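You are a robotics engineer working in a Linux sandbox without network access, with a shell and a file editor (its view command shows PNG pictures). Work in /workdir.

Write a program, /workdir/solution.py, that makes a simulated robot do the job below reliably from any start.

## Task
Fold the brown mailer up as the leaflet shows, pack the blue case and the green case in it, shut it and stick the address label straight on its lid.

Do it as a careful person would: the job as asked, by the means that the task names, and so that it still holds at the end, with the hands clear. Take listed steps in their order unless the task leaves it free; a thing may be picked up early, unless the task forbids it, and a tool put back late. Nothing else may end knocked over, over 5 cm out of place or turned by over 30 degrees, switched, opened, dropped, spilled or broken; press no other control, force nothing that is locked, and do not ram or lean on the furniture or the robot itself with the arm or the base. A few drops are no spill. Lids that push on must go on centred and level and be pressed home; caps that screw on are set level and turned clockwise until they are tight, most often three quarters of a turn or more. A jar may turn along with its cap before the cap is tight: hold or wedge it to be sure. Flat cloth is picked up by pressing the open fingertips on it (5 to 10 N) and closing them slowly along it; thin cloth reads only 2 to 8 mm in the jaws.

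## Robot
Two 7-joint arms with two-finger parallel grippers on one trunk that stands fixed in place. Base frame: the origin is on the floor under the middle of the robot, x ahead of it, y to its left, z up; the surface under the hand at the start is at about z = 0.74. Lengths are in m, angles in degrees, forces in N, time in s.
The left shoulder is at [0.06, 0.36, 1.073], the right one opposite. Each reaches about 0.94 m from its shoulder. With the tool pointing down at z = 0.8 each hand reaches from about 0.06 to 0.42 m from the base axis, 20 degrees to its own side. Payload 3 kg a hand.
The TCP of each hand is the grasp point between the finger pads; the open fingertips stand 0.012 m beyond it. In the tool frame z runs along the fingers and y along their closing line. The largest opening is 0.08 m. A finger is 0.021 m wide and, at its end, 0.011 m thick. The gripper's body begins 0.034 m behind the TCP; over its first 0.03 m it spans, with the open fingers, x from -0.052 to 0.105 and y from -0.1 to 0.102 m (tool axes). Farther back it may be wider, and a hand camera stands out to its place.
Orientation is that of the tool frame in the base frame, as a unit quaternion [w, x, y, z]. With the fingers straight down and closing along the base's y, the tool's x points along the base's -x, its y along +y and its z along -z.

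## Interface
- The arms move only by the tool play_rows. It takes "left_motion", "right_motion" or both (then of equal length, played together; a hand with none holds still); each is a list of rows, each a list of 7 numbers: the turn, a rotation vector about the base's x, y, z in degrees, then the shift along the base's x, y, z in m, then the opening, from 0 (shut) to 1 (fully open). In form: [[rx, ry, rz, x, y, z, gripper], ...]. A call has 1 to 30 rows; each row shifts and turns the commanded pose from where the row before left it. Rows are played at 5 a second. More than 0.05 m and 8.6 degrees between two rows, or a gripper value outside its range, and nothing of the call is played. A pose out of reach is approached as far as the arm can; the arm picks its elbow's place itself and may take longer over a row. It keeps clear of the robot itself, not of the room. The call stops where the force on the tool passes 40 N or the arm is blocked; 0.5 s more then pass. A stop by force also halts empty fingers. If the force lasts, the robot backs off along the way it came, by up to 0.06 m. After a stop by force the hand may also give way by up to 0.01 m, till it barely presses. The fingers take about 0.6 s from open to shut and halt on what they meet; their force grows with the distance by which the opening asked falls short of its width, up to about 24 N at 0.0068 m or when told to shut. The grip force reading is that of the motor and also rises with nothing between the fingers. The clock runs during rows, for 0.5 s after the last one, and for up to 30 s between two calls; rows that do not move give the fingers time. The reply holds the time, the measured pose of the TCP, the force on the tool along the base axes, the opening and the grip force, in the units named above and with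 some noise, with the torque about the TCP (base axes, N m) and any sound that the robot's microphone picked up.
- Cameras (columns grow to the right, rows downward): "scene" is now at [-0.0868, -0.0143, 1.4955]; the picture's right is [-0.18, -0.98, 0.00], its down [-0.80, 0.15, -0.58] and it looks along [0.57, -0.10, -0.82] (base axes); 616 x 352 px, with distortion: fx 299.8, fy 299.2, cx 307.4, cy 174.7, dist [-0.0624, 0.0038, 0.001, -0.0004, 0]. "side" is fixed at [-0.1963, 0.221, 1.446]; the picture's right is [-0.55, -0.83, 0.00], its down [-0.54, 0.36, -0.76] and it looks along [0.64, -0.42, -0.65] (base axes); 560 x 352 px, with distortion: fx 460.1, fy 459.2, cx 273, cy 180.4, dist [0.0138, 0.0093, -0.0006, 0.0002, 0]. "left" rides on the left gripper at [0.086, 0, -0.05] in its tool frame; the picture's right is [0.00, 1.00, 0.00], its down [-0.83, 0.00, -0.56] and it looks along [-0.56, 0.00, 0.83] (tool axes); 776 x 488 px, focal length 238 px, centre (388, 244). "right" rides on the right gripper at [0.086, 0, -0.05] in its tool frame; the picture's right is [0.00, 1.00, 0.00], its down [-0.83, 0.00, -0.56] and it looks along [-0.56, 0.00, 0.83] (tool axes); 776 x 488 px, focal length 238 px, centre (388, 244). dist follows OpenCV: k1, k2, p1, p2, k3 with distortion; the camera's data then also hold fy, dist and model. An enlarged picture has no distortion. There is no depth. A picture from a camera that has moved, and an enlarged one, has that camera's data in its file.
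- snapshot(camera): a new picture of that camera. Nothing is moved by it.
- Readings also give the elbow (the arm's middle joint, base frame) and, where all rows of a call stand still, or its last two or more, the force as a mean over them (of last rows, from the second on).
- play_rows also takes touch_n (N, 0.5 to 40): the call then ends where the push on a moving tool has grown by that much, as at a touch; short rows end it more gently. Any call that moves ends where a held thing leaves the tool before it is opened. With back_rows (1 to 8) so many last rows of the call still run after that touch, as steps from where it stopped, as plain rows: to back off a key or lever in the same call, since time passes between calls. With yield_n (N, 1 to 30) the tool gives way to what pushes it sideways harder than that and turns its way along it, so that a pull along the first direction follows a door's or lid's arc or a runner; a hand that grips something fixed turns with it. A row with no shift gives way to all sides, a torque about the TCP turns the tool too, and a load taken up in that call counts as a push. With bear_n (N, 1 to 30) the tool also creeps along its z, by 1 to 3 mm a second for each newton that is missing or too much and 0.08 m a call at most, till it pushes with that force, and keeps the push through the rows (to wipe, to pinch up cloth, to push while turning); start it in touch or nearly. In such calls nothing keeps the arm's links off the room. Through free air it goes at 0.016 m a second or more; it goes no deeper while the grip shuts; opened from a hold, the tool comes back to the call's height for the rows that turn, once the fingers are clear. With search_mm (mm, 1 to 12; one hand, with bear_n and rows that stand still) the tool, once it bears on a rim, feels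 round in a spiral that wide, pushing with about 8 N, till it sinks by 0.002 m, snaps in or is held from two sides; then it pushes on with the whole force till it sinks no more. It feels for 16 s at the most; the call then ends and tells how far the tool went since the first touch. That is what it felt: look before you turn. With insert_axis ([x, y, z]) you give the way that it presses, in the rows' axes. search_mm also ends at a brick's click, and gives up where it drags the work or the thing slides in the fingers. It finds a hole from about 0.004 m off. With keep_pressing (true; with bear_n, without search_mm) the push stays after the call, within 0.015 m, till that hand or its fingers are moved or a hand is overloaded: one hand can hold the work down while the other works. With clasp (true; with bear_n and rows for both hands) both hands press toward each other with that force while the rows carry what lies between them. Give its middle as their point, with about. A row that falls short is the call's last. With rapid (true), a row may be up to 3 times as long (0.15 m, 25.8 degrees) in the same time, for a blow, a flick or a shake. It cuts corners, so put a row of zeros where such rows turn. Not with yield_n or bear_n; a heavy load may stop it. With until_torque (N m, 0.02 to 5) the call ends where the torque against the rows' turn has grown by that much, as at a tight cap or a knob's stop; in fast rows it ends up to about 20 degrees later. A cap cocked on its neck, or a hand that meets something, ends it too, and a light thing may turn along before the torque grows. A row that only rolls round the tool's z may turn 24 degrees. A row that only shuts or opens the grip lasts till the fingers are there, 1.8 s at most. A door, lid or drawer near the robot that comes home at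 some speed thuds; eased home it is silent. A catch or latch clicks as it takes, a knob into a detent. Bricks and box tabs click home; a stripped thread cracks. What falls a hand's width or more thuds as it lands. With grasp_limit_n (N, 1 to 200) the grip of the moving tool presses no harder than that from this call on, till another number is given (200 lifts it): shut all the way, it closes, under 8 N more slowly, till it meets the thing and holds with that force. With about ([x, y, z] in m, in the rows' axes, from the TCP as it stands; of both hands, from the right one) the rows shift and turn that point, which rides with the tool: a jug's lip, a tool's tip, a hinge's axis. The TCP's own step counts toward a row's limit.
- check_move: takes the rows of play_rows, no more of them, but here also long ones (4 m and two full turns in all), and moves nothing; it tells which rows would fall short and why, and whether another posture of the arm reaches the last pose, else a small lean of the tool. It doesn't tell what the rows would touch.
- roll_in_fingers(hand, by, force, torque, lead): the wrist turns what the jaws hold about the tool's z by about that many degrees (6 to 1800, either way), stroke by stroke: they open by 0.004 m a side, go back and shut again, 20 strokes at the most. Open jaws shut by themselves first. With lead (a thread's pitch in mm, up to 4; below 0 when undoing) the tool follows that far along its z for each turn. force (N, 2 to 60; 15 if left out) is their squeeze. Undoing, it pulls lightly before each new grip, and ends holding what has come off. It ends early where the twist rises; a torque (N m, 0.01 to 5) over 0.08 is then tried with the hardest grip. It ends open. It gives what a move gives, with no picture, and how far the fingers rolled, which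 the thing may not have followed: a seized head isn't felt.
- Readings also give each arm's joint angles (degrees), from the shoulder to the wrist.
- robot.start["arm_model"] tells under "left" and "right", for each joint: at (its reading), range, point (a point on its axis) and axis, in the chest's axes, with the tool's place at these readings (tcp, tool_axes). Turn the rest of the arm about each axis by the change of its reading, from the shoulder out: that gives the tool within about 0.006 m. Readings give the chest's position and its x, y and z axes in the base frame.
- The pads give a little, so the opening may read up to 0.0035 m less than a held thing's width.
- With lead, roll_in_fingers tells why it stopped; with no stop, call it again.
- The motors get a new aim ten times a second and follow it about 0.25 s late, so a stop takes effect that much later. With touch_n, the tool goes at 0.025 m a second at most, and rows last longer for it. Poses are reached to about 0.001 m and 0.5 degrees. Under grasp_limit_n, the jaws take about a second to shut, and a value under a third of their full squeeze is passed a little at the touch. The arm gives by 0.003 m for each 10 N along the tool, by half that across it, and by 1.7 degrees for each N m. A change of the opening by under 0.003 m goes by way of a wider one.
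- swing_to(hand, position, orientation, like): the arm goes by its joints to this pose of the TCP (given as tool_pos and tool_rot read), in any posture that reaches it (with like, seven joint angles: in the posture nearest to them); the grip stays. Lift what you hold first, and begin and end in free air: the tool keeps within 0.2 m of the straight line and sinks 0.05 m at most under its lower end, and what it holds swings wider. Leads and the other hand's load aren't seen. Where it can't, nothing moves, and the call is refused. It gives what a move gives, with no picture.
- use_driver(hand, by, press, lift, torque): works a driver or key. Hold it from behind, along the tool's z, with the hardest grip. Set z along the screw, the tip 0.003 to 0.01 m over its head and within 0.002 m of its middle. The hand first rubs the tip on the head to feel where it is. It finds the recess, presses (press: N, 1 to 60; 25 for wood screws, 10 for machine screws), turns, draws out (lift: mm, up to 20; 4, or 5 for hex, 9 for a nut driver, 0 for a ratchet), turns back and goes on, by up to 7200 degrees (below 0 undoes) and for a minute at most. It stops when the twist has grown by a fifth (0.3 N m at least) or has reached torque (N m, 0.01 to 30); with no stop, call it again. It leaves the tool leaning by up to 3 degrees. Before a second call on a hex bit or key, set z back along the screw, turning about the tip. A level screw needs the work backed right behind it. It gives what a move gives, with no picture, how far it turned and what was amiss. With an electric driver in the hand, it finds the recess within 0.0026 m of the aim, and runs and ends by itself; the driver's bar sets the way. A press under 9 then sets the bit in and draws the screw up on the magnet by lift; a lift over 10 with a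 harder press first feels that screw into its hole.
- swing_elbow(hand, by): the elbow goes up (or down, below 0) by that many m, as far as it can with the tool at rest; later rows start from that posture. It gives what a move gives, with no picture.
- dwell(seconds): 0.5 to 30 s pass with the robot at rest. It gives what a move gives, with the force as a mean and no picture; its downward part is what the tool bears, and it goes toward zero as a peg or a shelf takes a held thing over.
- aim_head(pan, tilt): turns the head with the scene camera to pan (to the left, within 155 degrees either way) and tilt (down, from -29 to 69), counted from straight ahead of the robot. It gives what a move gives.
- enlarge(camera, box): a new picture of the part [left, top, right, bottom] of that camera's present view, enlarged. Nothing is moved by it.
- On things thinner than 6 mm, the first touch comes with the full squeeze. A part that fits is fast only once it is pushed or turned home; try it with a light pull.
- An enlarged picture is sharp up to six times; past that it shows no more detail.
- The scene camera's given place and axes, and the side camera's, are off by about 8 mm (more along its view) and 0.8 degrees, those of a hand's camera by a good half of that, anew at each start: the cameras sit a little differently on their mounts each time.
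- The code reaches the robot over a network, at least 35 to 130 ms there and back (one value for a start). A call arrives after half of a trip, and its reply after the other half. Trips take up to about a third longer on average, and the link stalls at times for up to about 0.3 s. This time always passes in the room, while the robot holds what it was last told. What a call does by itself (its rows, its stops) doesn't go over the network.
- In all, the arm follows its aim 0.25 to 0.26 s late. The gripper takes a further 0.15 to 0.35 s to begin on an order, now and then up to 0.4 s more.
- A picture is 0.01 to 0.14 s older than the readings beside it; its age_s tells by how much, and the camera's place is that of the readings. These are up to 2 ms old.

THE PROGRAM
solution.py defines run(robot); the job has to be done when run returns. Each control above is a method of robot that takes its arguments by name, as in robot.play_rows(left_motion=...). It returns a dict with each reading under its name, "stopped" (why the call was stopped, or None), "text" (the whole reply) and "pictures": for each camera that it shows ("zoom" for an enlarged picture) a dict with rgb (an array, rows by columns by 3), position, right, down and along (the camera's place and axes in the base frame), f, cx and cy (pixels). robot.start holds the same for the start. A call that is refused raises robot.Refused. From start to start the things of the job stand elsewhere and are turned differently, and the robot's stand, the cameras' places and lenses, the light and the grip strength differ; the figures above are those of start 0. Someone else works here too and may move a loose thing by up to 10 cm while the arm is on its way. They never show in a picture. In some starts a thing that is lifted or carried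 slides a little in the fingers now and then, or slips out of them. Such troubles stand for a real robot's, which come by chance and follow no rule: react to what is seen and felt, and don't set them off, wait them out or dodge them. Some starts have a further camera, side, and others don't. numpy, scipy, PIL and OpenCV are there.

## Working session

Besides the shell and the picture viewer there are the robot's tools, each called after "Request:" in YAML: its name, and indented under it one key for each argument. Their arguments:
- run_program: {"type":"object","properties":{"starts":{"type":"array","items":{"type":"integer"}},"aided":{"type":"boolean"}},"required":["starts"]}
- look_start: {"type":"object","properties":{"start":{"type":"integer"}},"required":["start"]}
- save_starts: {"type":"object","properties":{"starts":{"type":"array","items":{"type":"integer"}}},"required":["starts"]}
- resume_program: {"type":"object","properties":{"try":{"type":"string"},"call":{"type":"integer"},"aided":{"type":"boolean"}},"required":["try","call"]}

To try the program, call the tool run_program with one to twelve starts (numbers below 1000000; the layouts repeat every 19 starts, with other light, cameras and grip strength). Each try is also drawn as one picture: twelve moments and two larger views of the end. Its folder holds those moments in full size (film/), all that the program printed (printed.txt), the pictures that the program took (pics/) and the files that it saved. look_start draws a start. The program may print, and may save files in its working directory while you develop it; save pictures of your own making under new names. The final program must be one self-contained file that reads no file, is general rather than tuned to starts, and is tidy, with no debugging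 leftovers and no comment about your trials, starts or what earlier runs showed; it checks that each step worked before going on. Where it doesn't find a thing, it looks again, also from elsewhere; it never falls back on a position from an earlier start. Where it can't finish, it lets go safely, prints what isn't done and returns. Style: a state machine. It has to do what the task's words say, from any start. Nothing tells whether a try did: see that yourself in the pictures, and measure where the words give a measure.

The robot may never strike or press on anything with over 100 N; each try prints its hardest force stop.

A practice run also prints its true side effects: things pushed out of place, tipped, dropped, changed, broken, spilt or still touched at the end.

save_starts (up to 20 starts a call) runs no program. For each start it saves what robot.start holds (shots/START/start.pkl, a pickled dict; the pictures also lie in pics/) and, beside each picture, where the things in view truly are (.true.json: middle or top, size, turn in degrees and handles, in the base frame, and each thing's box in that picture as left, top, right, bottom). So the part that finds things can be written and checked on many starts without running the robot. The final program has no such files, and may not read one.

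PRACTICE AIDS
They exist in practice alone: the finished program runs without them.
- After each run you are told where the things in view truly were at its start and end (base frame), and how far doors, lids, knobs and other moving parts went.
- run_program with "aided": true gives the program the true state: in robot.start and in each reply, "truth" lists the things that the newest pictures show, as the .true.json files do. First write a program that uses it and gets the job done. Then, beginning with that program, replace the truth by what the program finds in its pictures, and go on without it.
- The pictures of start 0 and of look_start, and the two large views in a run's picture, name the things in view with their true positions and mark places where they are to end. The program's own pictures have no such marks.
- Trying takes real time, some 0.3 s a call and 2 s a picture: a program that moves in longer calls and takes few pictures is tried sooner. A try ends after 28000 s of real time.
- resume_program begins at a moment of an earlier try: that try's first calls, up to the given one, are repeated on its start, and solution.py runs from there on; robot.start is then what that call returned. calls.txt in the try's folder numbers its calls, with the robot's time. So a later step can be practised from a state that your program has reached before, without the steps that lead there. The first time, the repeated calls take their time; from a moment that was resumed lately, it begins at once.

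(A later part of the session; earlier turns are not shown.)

Request:
run_program:
  starts: [8]
  aided: true

```text
start 8: the program ran to its end; ended at 77 s after 56 calls; force stops 0; side effects: order box left side is still touched; order box left inner is still touched; picture: runs/037_start8/film.png
truly, at the start (base frame, m): brown mailer middle [0.528, -0.121, 0.741], turned -104.0 degrees; case middle [0.734, 0.2, 0.748], turned 80.0 degrees; brown mailer inside top [0.532, -0.122, 0.743], turned -104.0 degrees; case middle [0.669, 0.064, 0.748], turned -111.0 degrees; address label middle [0.65, -0.473, 0.815], turned -63.0 degrees; brown mailer left inner wall middle [0.571, 0.051, 0.741], turned to -0.0 degrees (shut 90.0, open 0.0); guide pin middle [0.54, 0.315, 0.792], turned -90.0 degrees; brown mailer left wall top middle [0.563, 0.02, 0.741], turned to -0.0 degrees (shut 90.0, open 0.0); small black plate middle [0.655, 0.325, 0.76], turned -90.0 degrees; guide pin middle [0.49, 0.315, 0.792], turned -90.0 degrees; brown mailer left outer wall middle [0.555, -0.011, 0.741], turned to -0.0 degrees (shut 90.0, open 0.0); brown mailer left back ear middle [0.623, -0.042, 0.741], turned to 0.0 degrees (shut 90.0, open 0.0); pin block middle [0.515, 0.315, 0.752], turned -90.0 degrees; brown mailer right inner wall middle [0.486, -0.292, 0.741], turned to -0.0 degrees (shut 90.0, open 0.0); brown mailer right wall top middle [0.494, -0.261, 0.741], turned to -0.0 degrees (shut 90.0, open 0.0); brown mailer right back ear middle [0.575, -0.235, 0.741], turned to 0.0 degrees (shut 90.0, open 0.0)
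truly, at the end (base frame, m): brown mailer middle [0.561, -0.123, 0.742], turned -94.0 degrees; case middle [0.734, 0.2, 0.748], turned 80.0 degrees; brown mailer inside top [0.565, -0.123, 0.743], turned -94.0 degrees; case middle [0.669, 0.064, 0.748], turned -111.0 degrees; address label middle [0.65, -0.473, 0.815], turned -63.0 degrees; brown mailer left wall top middle [0.57, 0.022, 0.741], turned to -0.4 degrees (shut 90.0, open 0.0); brown mailer left outer wall middle [0.568, -0.01, 0.741], turned to -0.1 degrees (shut 90.0, open 0.0); brown mailer left inner wall middle [0.572, 0.053, 0.741], turned to 0.6 degrees (shut 90.0, open 0.0); brown mailer left front ear middle [0.494, -0.019, 0.742], turned to 1.4 degrees (shut 90.0, open 0.0); brown mailer left back ear middle [0.64, -0.028, 0.742], turned to 1.3 degrees (shut 90.0, open 0.0); brown mailer front wall middle [0.487, -0.118, 0.742], turned to 0.3 degrees (shut 90.0, open 0.0); brown mailer right front ear middle [0.482, -0.217, 0.742], turned to 0.0 degrees (shut 90.0, open 0.0); brown mailer right outer wall middle [0.554, -0.235, 0.742], turned to 0.2 degrees (shut 90.0, open 0.0); brown mailer left lid wing middle [0.713, -0.039, 0.742], turned to 1.4 degrees (shut 90.0, open 0.0); brown mailer back wall middle [0.635, -0.127, 0.742], turned to -0.1 degrees (shut 90.0, open 0.0); brown mailer right wall top middle [0.552, -0.267, 0.742], turned to -0.1 degrees (shut 90.0, open 0.0)
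truly, parts that move: brown mailer left inner wall turns from 90 (shut) to 0 (open) degrees: -0 at the start, -0 to 1 on the way, 1 at the end; brown mailer left wall top turns from 90 (shut) to 0 (open) degrees: -0 at the start, -0 to -0 on the way, -0 at the end; brown mailer left outer wall turns from 90 (shut) to 0 (open) degrees: -0 at the start, -0 to -0 on the way, -0 at the end; brown mailer left back ear turns from 90 (shut) to 0 (open) degrees: 0 at the start, 0 to 0 on the way, 0 at the end; brown mailer right inner wall turns from 90 (shut) to 0 (open) degrees: -0 at the start, -0 to -0 on the way, -0 at the end; brown mailer right wall top turns from 90 (shut) to 0 (open) degrees: -0 at the start, -0 to -0 on the way, -0 at the end; brown mailer right back ear turns from 90 (shut) to 0 (open) degrees: 0 at the start, 0 to 0 on the way, 0 at the end; brown mailer left front ear turns from 90 (shut) to 0 (open) degrees: -0 at the start, -0 to -0 on the way, -0 at the end
 18. -29. 137.] 
landed   t=22 r p[ 25.6 -72.4  15.1] e[-0.4 -1.1  1. ] F[0.8 0.6 3.3] T[-17.7   4.9   0. ] w80.0 
met      t=25 r p[ 27.  -62.9  14.7] e[ 1.  -1.4 -0.4] F[ 0.9 -4.5  2.4] T[-24.3  -6.   -1. ] w80.0 
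45       t=29 r p[ 26.3 -43.3  55. ] e[ 0.3 -0.2 -1.1] F[-0.5  0.1 -0.1] T[ 0.2 -1.   0. ] w80.0  | liw=1 @[-0.  2.  2.] 0 0
RETRY the front wall slipped off the finger
travel   t=32 r p[ 25.6 -71.6 100.7] e[-0.4 -0.3 -1.3] F[-0.  -0.4 -1. ] T[ 1.2 -0.7 -2. ] w80.0 q[ 26  11   4 147  -8  20 -39] elbow[ 19. -29. 137.] 
landed   t=38 r p[ 27.  -71.3  14.7] e[ 1.  -0.1  1.1] F[-0.7  1.7  3.6] T[-19.4   3.5   1. ] w80.0 
met      t=42 r p[ 26.1 -63.6  12.4] e[ 0.1 -1.1 -2.3] F[ 0.8 -3.6  3.3] T[-21.1  -2.1   0. ] w80.0 
45       t=45 r p[ 27.5 -47.2  52.6] e[ 1.5 -3.2 -3.1] F[ 1.6 -8.5 -0.2] T[-13.4  -4.3  19. ] w80.0  | lwt=8 low=5 fw=5 liw=2 @[-6. 15. 31.] 5 14
set      t=47 r p[ 26.5 -72.7  18.9] e[ 0.5 -0.2  0.2] F[-0.5 -0.7 -0.4] T[-2.4  1.5  3. ] w80.0  | liw=2 @[-2. 16.  2.] 5 0
met      t=50 r p[ 25.8 -56.   18.5] e[-0.2  0.1 -0.2] F[-0.6  0.5  0. ] T[-0.7  2.9  1. ] w80.0 
60       t=53 r p[ 26.2 -29.8  52.7] e[ 0.2 -0.7  0. ] F[ 0.2 -0.4  0.8] T[-0.2  1.   1. ] w80.0  | liw=2 @[-3. 15.  2.] 5 0
RETRY the front wall slipped off the finger
travel   t=55 r p[ 28.3 -71.7 102.3] e[ 2.3 -0.4  0.3] F[-0.4 -0.4 -0.2] T[-4.7  4.3  2. ] w80.0 q[ 23  12   5 145  -8  20 -46] elbow[ 19. -30. 136.] 
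landed   t=60 r p[ 24.4 -71.1  12.8] e[-1.6  0.2  1.3] F[0.3 0.6 4.4] T[-23.1  -7.6   1. ] w80.0 
met      t=64 r p[ 25.  -60.8  14.6] e[-1.  -1.3  1.8] F[ 0.1 -4.4  1.1] T[-6.4  2.   1. ] w80.0 
45       t=67 r p[ 27.1 -43.6  53.4] e[ 1.1 -2.6 -0.4] F[ 3.6 -9.4 -0.4] T[-11.2  -5.8  24. ] w80.0  | lwt=7 low=6 fw=7 lbe=2 @[-6. 16. 29.] 6 14
set      t=69 r p[ 26.4 -68.8  18. ] e[0.4 0.7 1.2] F[-0.6  0.   0.2] T[-0.4 -4.1 -1. ] w80.0  | lfe=1 lbe=1 llw=1 @[-1. 15.  2.] 6 0
met      t=72 r p[ 25.1 -53.8  19.8] e[-0.9 -0.1  3. ] F[-0.1 -0.4 -0.4] T[ 0.2 -1.  -2. ] w80.0 
60       t=75 r p[ 25.4 -26.6  54.5] e[-0.6  0.   3.7] F[-1.4  0.1  0.1] T[-0.7 -2.1  0. ] w80.0  | lfe=1 lbe=1 @[-1. 15.  2.] 5 0
RETRY the front wall slipped off the finger
TROUBLE gave up ["right joints allow a turn about the tool's z of: [70.0, -80.0]"]
trouble  t=76 l p[-141.7    1.1   17.7] e[-1.   6.2  8.5] F[ 0.9  4.2 27.1] T[-31.   10.4  31. ] w63.9 
trouble  t=76 r p[ 25.3 -26.9 102.9] e[-0.7 -0.3  2.1] F[-0.3  1.2 -0.9] T[-0.5  3.  -3. ] w80.0  | lfe=1 lbe=1 llw=1 @[-1. 15.  2.] 5 0
```

```bash
cd /workdir; cut -c1-220 runs/037_start8/printed.txt | head -40
```

```text
travel   t=6 l p[-142.2   -0.2  122.4] e[ 0.9 -0.2  0.4] F[ 0.2 -0.1 -0.2] T[-1.7 -1.5  0. ] w64.0 q[  24   26    7  118   38   35 -105] elbow[ 25.  27. 132.] 
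hold     t=13 l p[-142.1    0.3   17.3] e[1.  0.3 8.1] F[ 0.4 -9.9 27.1] T[-17.9  14.1   4. ] w64.0 
travel   t=17 r p[ 26.4 -72.  102.4] e[ 0.4 -0.7  0.4] F[-0.4  0.2 -0.1] T[-2.7 -1.7  1. ] w80.0 q[ 30  10   1 147  -7  20 -40] elbow[ 18. -29. 137.] 
landed   t=22 r p[ 25.6 -72.4  15.1] e[-0.4 -1.1  1. ] F[0.8 0.6 3.3] T[-17.7   4.9   0. ] w80.0 
met      t=25 r p[ 27.  -62.9  14.7] e[ 1.  -1.4 -0.4] F[ 0.9 -4.5  2.4] T[-24.3  -6.   -1. ] w80.0 
45       t=29 r p[ 26.3 -43.3  55. ] e[ 0.3 -0.2 -1.1] F[-0.5  0.1 -0.1] T[ 0.2 -1.   0. ] w80.0  | liw=1 @[-0.  2.  2.] 0 0
RETRY the front wall slipped off the finger
travel   t=32 r p[ 25.6 -71.6 100.7] e[-0.4 -0.3 -1.3] F[-0.  -0.4 -1. ] T[ 1.2 -0.7 -2. ] w80.0 q[ 26  11   4 147  -8  20 -39] elbow[ 19. -29. 137.] 
landed   t=38 r p[ 27.  -71.3  14.7] e[ 1.  -0.1  1.1] F[-0.7  1.7  3.6] T[-19.4   3.5   1. ] w80.0 
met      t=42 r p[ 26.1 -63.6  12.4] e[ 0.1 -1.1 -2.3] F[ 0.8 -3.6  3.3] T[-21.1  -2.1   0. ] w80.0 
45       t=45 r p[ 27.5 -47.2  52.6] e[ 1.5 -3.2 -3.1] F[ 1.6 -8.5 -0.2] T[-13.4  -4.3  19. ] w80.0  | lwt=8 low=5 fw=5 liw=2 @[-6. 15. 31.] 5 14
set      t=47 r p[ 26.5 -72.7  18.9] e[ 0.5 -0.2  0.2] F[-0.5 -0.7 -0.4] T[-2.4  1.5  3. ] w80.0  | liw=2 @[-2. 16.  2.] 5 0
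met      t=50 r p[ 25.8 -56.   18.5] e[-0.2  0.1 -0.2] F[-0.6  0.5  0. ] T[-0.7  2.9  1. ] w80.0 
60       t=53 r p[ 26.2 -29.8  52.7] e[ 0.2 -0.7  0. ] F[ 0.2 -0.4  0.8] T[-0.2  1.   1. ] w80.0  | liw=2 @[-3. 15.  2.] 5 0
RETRY the front wall slipped off the finger
travel   t=55 r p[ 28.3 -71.7 102.3] e[ 2.3 -0.4  0.3] F[-0.4 -0.4 -0.2] T[-4.7  4.3  2. ] w80.0 q[ 23  12   5 145  -8  20 -46] elbow[ 19. -30. 136.] 
landed   t=60 r p[ 24.4 -71.1  12.8] e[-1.6  0.2  1.3] F[0.3 0.6 4.4] T[-23.1  -7.6   1. ] w80.0 
met      t=64 r p[ 25.  -60.8  14.6] e[-1.  -1.3  1.8] F[ 0.1 -4.4  1.1] T[-6.4  2.   1. ] w80.0 
45       t=67 r p[ 27.1 -43.6  53.4] e[ 1.1 -2.6 -0.4] F[ 3.6 -9.4 -0.4] T[-11.2  -5.8  24. ] w80.0  | lwt=7 low=6 fw=7 lbe=2 @[-6. 16. 29.] 6 14
set      t=69 r p[ 26.4 -68.8  18. ] e[0.4 0.7 1.2] F[-0.6  0.   0.2] T[-0.4 -4.1 -1. ] w80.0  | lfe=1 lbe=1 llw=1 @[-1. 15.  2.] 6 0
met      t=72 r p[ 25.1 -53.8  19.8] e[-0.9 -0.1  3. ] F[-0.1 -0.4 -0.4] T[ 0.2 -1.  -2. ] w80.0 
60       t=75 r p[ 25.4 -26.6  54.5] e[-0.6  0.   3.7] F[-1.4  0.1  0.1] T[-0.7 -2.1  0. ] w80.0  | lfe=1 lbe=1 @[-1. 15.  2.] 5 0
RETRY the front wall slipped off the finger
TROUBLE gave up ["right joints allow a turn about the tool's z of: [70.0, -80.0]"]
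trouble  t=76 l p[-141.7    1.1   17.7] e[-1.   6.2  8.5] F[ 0.9  4.2 27.1] T[-31.   10.4  31. ] w63.9 
trouble  t=76 r p[ 25.3 -26.9 102.9] e[-0.7 -0.3  2.1] F[-0.3  1.2 -0.9] T[-0.5  3.  -3. ] w80.0  | lfe=1 lbe=1 llw=1 @[-1. 15.  2.] 5 0
```

```bash
cd /workdir; ls dev; wc -l dev/*.py
```

```text
core.py
dbg.py
e1.py
e10.py
e11.py
e12.py
e13.py
e14.py
e15.py
e16.py
e17.py
e18.py
e19.py
e2.py
e20.py
e3.py
e4.py
e5.py
e6.py
e7.py
e8.py
e9.py
fold.py
fold_old.py
kin.py
lib.py
m.py
mk.sh
mock.py
mont.py
ortho.py
stub.py
t1.py
t2.py
t3.py
t4.py
t5.py
  209 dev/core.py
   45 dev/dbg.py
   15 dev/e1.py
   56 dev/e10.py
   21 dev/e11.py
   23 dev/e12.py
   13 dev/e13.py
   27 dev/e14.py
   18 dev/e15.py
   10 dev/e16.py
    7 dev/e17.py
   18 dev/e18.py
   19 dev/e19.py
   11 dev/e2.py
   24 dev/e20.py
   22 dev/e3.py
   21 dev/e4.py
   23 dev/e5.py
   21 dev/e6.py
   48 dev/e7.py
   34 dev/e8.py
   40 dev/e9.py
  210 dev/fold.py
  206 dev/fold_old.py
   47 dev/kin.py
   90 dev/lib.py
    7 dev/m.py
  175 dev/mock.py
   16 dev/mont.py
   20 dev/ortho.py
   23 dev/stub.py
   11 dev/t1.py
   18 dev/t2.py
   17 dev/t3.py
   22 dev/t4.py
   11 dev/t5.py
 1598 total
```

```bash
cd /workdir/dev; cat core.py kin.py
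```

```text
from dataclasses import dataclass

import cv2
import numpy as np
from scipy.optimize import least_squares
from scipy.spatial.transform import Rotation

MM = 1e-3
UP = np.array([0.0, 0.0, 1.0])
HANDS = ("left", "right")
FULL_OPENING = 80.0
TIP = 12.0      # mm from the TCP to the fingertips
GIVE = 0.3      # mm by which the arm gives for each newton along the tool
FINGER = 11.0   # mm, thickness of a fingertip


class Trouble(Exception):
    """A step did not go as it should."""


# ---------------------------------------------------------------- geometry

def vec(*values):
    return np.array(values, float)


def unit(v):
    return np.asarray(v, float) / np.linalg.norm(v)


def cos(degrees):
    return np.cos(np.radians(degrees))


def sin(degrees):
    return np.sin(np.radians(degrees))


def wrap(degrees, period=360):
    return (degrees + period / 2) % period - period / 2


def turn(axis, degrees):
    return Rotation.from_rotvec(unit(axis) * degrees, degrees=True).as_matrix()


def turn_between(start, end):
    return Rotation.from_matrix(end @ start.T).as_rotvec(degrees=True)


@dataclass
class Pose:
    """A hand: its TCP (m), its axes and its opening (mm)."""
    p: np.ndarray
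    R: np.ndarray
    width: float

    def shifted(self, by):
        return Pose(self.p + by, self.R, self.width)

    def raised(self, mm):
        return self.shifted(UP * mm * MM)

    def backed(self, mm):
        return self.shifted(-self.R[:, 2] * mm * MM)

    def opened(self, width):
        return Pose(self.p, self.R, width)

    def turned(self, axis, degrees, about):
        R = turn(axis, degrees)
        return Pose(about + R @ (self.p - about), R @ self.R, self.width)


@dataclass
class Site:
    """Axes on the table, in mm. With side = -1, x is mirrored, so one path serves both ends of the mailer."""
    origin: np.ndarray
    yaw: float
    side: int = 1

    def facing(self, side):
        return Site(self.origin, self.yaw, side)

    def vector(self, v):
        return turn(UP, self.yaw) @ (np.asarray(v, float) * [self.side, 1, 1])

    def point(self, at):
        return self.origin + self.vector(at) * MM

    def components(self, v):
        return (turn(UP, self.yaw).T @ v) * [self.side, 1, 1]

    def local(self, p):
        return self.components(p - self.origin) / MM

    def grip(self, at, along, camera, width, toward=None, by=0.0):
        """The pose with the fingers along `along` and the fingertips' middle at `at`.

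        With `toward`, it is the point `by` mm to that side on the closing line that lies at `at`.
        """
        z = unit(self.vector(along))
        y = unit(np.cross(z, self.vector(camera)))
        p = self.point(at) - z * TIP * MM
        if toward is not None:
            p = p - y * np.sign(y @ self.vector(toward)) * by * MM
        return Pose(p, np.column_stack([np.cross(y, z), y, z]), width)


DOWN, FRONT, BACK, INWARD, OUTWARD = vec(0, 0, -1), vec(0, -1, 0), vec(0, 1, 0), vec(-1, 0, 0), vec(1, 0, 0)


def leaning(toward, degrees):
    """The fingers' direction for a hand that leans over to that side."""
    return DOWN * cos(degrees) - unit(toward) * sin(degrees)


def hand_at(side):
    return "right" if side > 0 else "left"


# ---------------------------------------------------------------- motion

class Hands:
    """Plays paths of poses and keeps track of what each hand was last told."""

    def __init__(self, robot):
        self.robot = robot
        self.reply = robot.start if "left_tool_pos" in robot.start else robot.dwell(seconds=0.5)
        self.aim = {hand: self.measured(hand) for hand in HANDS}
        self.arms = {hand: Arm(robot.start["arm_model"][hand], self.reply) for hand in HANDS}
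        self.heard = ""

    def measured(self, hand):
        w, x, y, z = self.reply[hand + "_tool_rot"]
        return Pose(np.array(self.reply[hand + "_tool_pos"]), Rotation.from_quat([x, y, z, w]).as_matrix(),
                    self.width(hand))

    def width(self, hand):
        return float(np.clip(self.reply[hand + "_gripper_width"] / MM, 0, FULL_OPENING))

    def force(self, hand):
        return np.array(self.reply[hand + "_force"])

    def torque(self, hand):
        return np.array(self.reply[hand + "_ft_torque"])

    def take_over(self, hand):
        self.aim[hand] = self.measured(hand).opened(self.aim[hand].width)

    def rows(self, hand, path, step, swing):
        """Cuts a path into rows of at most `step` mm and `swing` degrees."""
        rows, last = [], self.aim[hand]
        for pose in path:
            spin, shift = turn_between(last.R, pose.R), pose.p - last.p
            count = max(1, int(np.ceil(max(np.linalg.norm(shift) / MM / step, np.linalg.norm(spin) / swing) - 1e-6)))
            rows += [[*spin / count, *shift / count, np.clip(pose.width / FULL_OPENING, 0, 1)]] * count
            last = pose
        return [[float(value) for value in row] for row in rows]

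    def play(self, paths, step=45, swing=8, rest=0, **options):
        """Plays one path a hand. Returns why it was stopped, or None."""
        rows = {hand: self.rows(hand, path, step, swing) for hand, path in paths.items()}
        count = max(len(own) for own in rows.values()) + rest
        for own in rows.values():
            own += [[0.0] * 6 + own[-1][6:]] * (count - len(own))
        for first in range(0, count, 30):
            part = {hand: own[first:first + 30] for hand, own in rows.items()}
            self.reply = self.robot.play_rows(**{hand + "_motion": own for hand, own in part.items()}, **options)
            self.heard += self.reply["text"]
            for hand, own in part.items():
                for row in own:
                    aim = self.aim[hand]
                    self.aim[hand] = Pose(aim.p + row[3:6], Rotation.from_rotvec(row[:3], degrees=True).as_matrix() @ aim.R,
                                          row[6] * FULL_OPENING)
            short = "out of reach" in self.reply["text"]
            if self.reply["stopped"] or short:
                for hand in HANDS:
                    self.take_over(hand)
                return self.reply["stopped"] or "out of reach"
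            if "bear_n" in options:
                for hand in rows:
                    aim = self.aim[hand]
                    axis = vec(*options.get("insert_axis", aim.R[:, 2]))
                    crept = (self.measured(hand).p - aim.p - GIVE * MM * self.force(hand)) @ axis
                    self.aim[hand] = aim.shifted(axis * crept)
        return None

    def move(self, hand, *path, **options):
        """Plays a path that has to run to its end."""
        stopped = self.play({hand: path}, **options)
        if stopped:
            raise Trouble(f"the {hand} hand was stopped: {stopped}")

    def bear(self, hand, newtons, rest=3, **options):
        self.move(hand, self.aim[hand], rest=rest, bear_n=newtons, **options)

    def swing(self, hand, pose):
        """Goes to a pose by the joints, into a posture with the elbow up."""
        cost, angles = self.arms[hand].posture(pose)
        if np.isinf(cost):
            raise Trouble(f"the {hand} hand cannot reach its place")
        x, y, z, w = Rotation.from_matrix(pose.R).as_quat()
        self.reply = self.robot.swing_to(hand=hand, position=pose.p.tolist(), orientation=[w, x, y, z],
                                         like=np.degrees(angles).tolist())
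        self.aim[hand] = pose.opened(self.aim[hand].width)
        if self.reply["stopped"]:
            self.take_over(hand)
            raise Trouble(f"the {hand} hand was stopped: {self.reply['stopped']}")


class Arm:
    """Kinematics of one arm, used to choose postures with the elbow up and the joints off their limits."""

    def __init__(self, model, reply):
        chest, axes = np.array(reply["chest position"]), np.array(reply["chest axes"]).T
        self.at = np.radians(model["at"])
        self.low, self.high = np.radians(model["range"]).T
        self.points = chest + np.array(model["point"]) @ axes.T
        self.axes = np.array([unit(axes @ axis) for axis in model["axis"]])
        self.tcp = chest + axes @ model["tcp"]
        self.tool = Rotation.from_matrix(axes @ np.array(model["tool_axes"]).T).as_matrix()

    def chain(self, q):
        """The joints' points and axes, the TCP and the tool's axes at these angles."""
        R, shift, points, axes = np.eye(3), np.zeros(3), [], []
        for point, axis, step in zip(self.points, self.axes, Rotation.from_rotvec(self.axes * (q - self.at)[:, None]).as_matrix()):
            points.append(R @ point + shift)
            axes.append(R @ axis)
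            shift = shift + R @ (point - step @ point)
            R = R @ step
        return np.array(points), np.array(axes), R @ self.tcp + shift, R @ self.tool

    def solve(self, pose, seed):
        """Returns (cost, joint angles) of a comfortable posture near `seed`; the cost is infinite out of reach."""
        weights = np.diag([0.15, 0.1, 0.6, 0, 0.25, 0.1, 0.15])
        easy = np.radians([0, 0, 0, 110, 0, 70, -45])
        margin = np.radians(25)

        def residuals(q):
            points, _, tcp, R = self.chain(q)
            crowded = np.maximum(0, margin - np.minimum(q - self.low, self.high - q))
            return np.r_[(tcp - pose.p) * 300, np.radians(turn_between(pose.R, R)) * 60, weights @ (q - easy), 3 * crowded]

        def slopes(q):
            points, axes, tcp, _ = self.chain(q)
            crowded = 1.0 * (self.high - q < margin) - 1.0 * (q - self.low < margin)
            return np.vstack([np.cross(axes, tcp - points).T * 300, axes.T * 60, weights, 3 * np.diag(crowded)])

        fit = least_squares(residuals, np.clip(seed, self.low + 0.02, self.high - 0.02), slopes,
                            bounds=(self.low + 0.01, self.high - 0.01), max_nfev=60, ftol=1e-4)
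        return (fit.cost if np.linalg.norm(fit.fun[:6]) < 0.5 else np.inf), fit.x

    def posture(self, pose):
        seeds = (np.radians([20, 20, 0, 110, 0, 55, roll]) for roll in (-140, -45, 60))
        return min((self.solve(pose, seed) for seed in seeds), key=lambda found: found[0])
```

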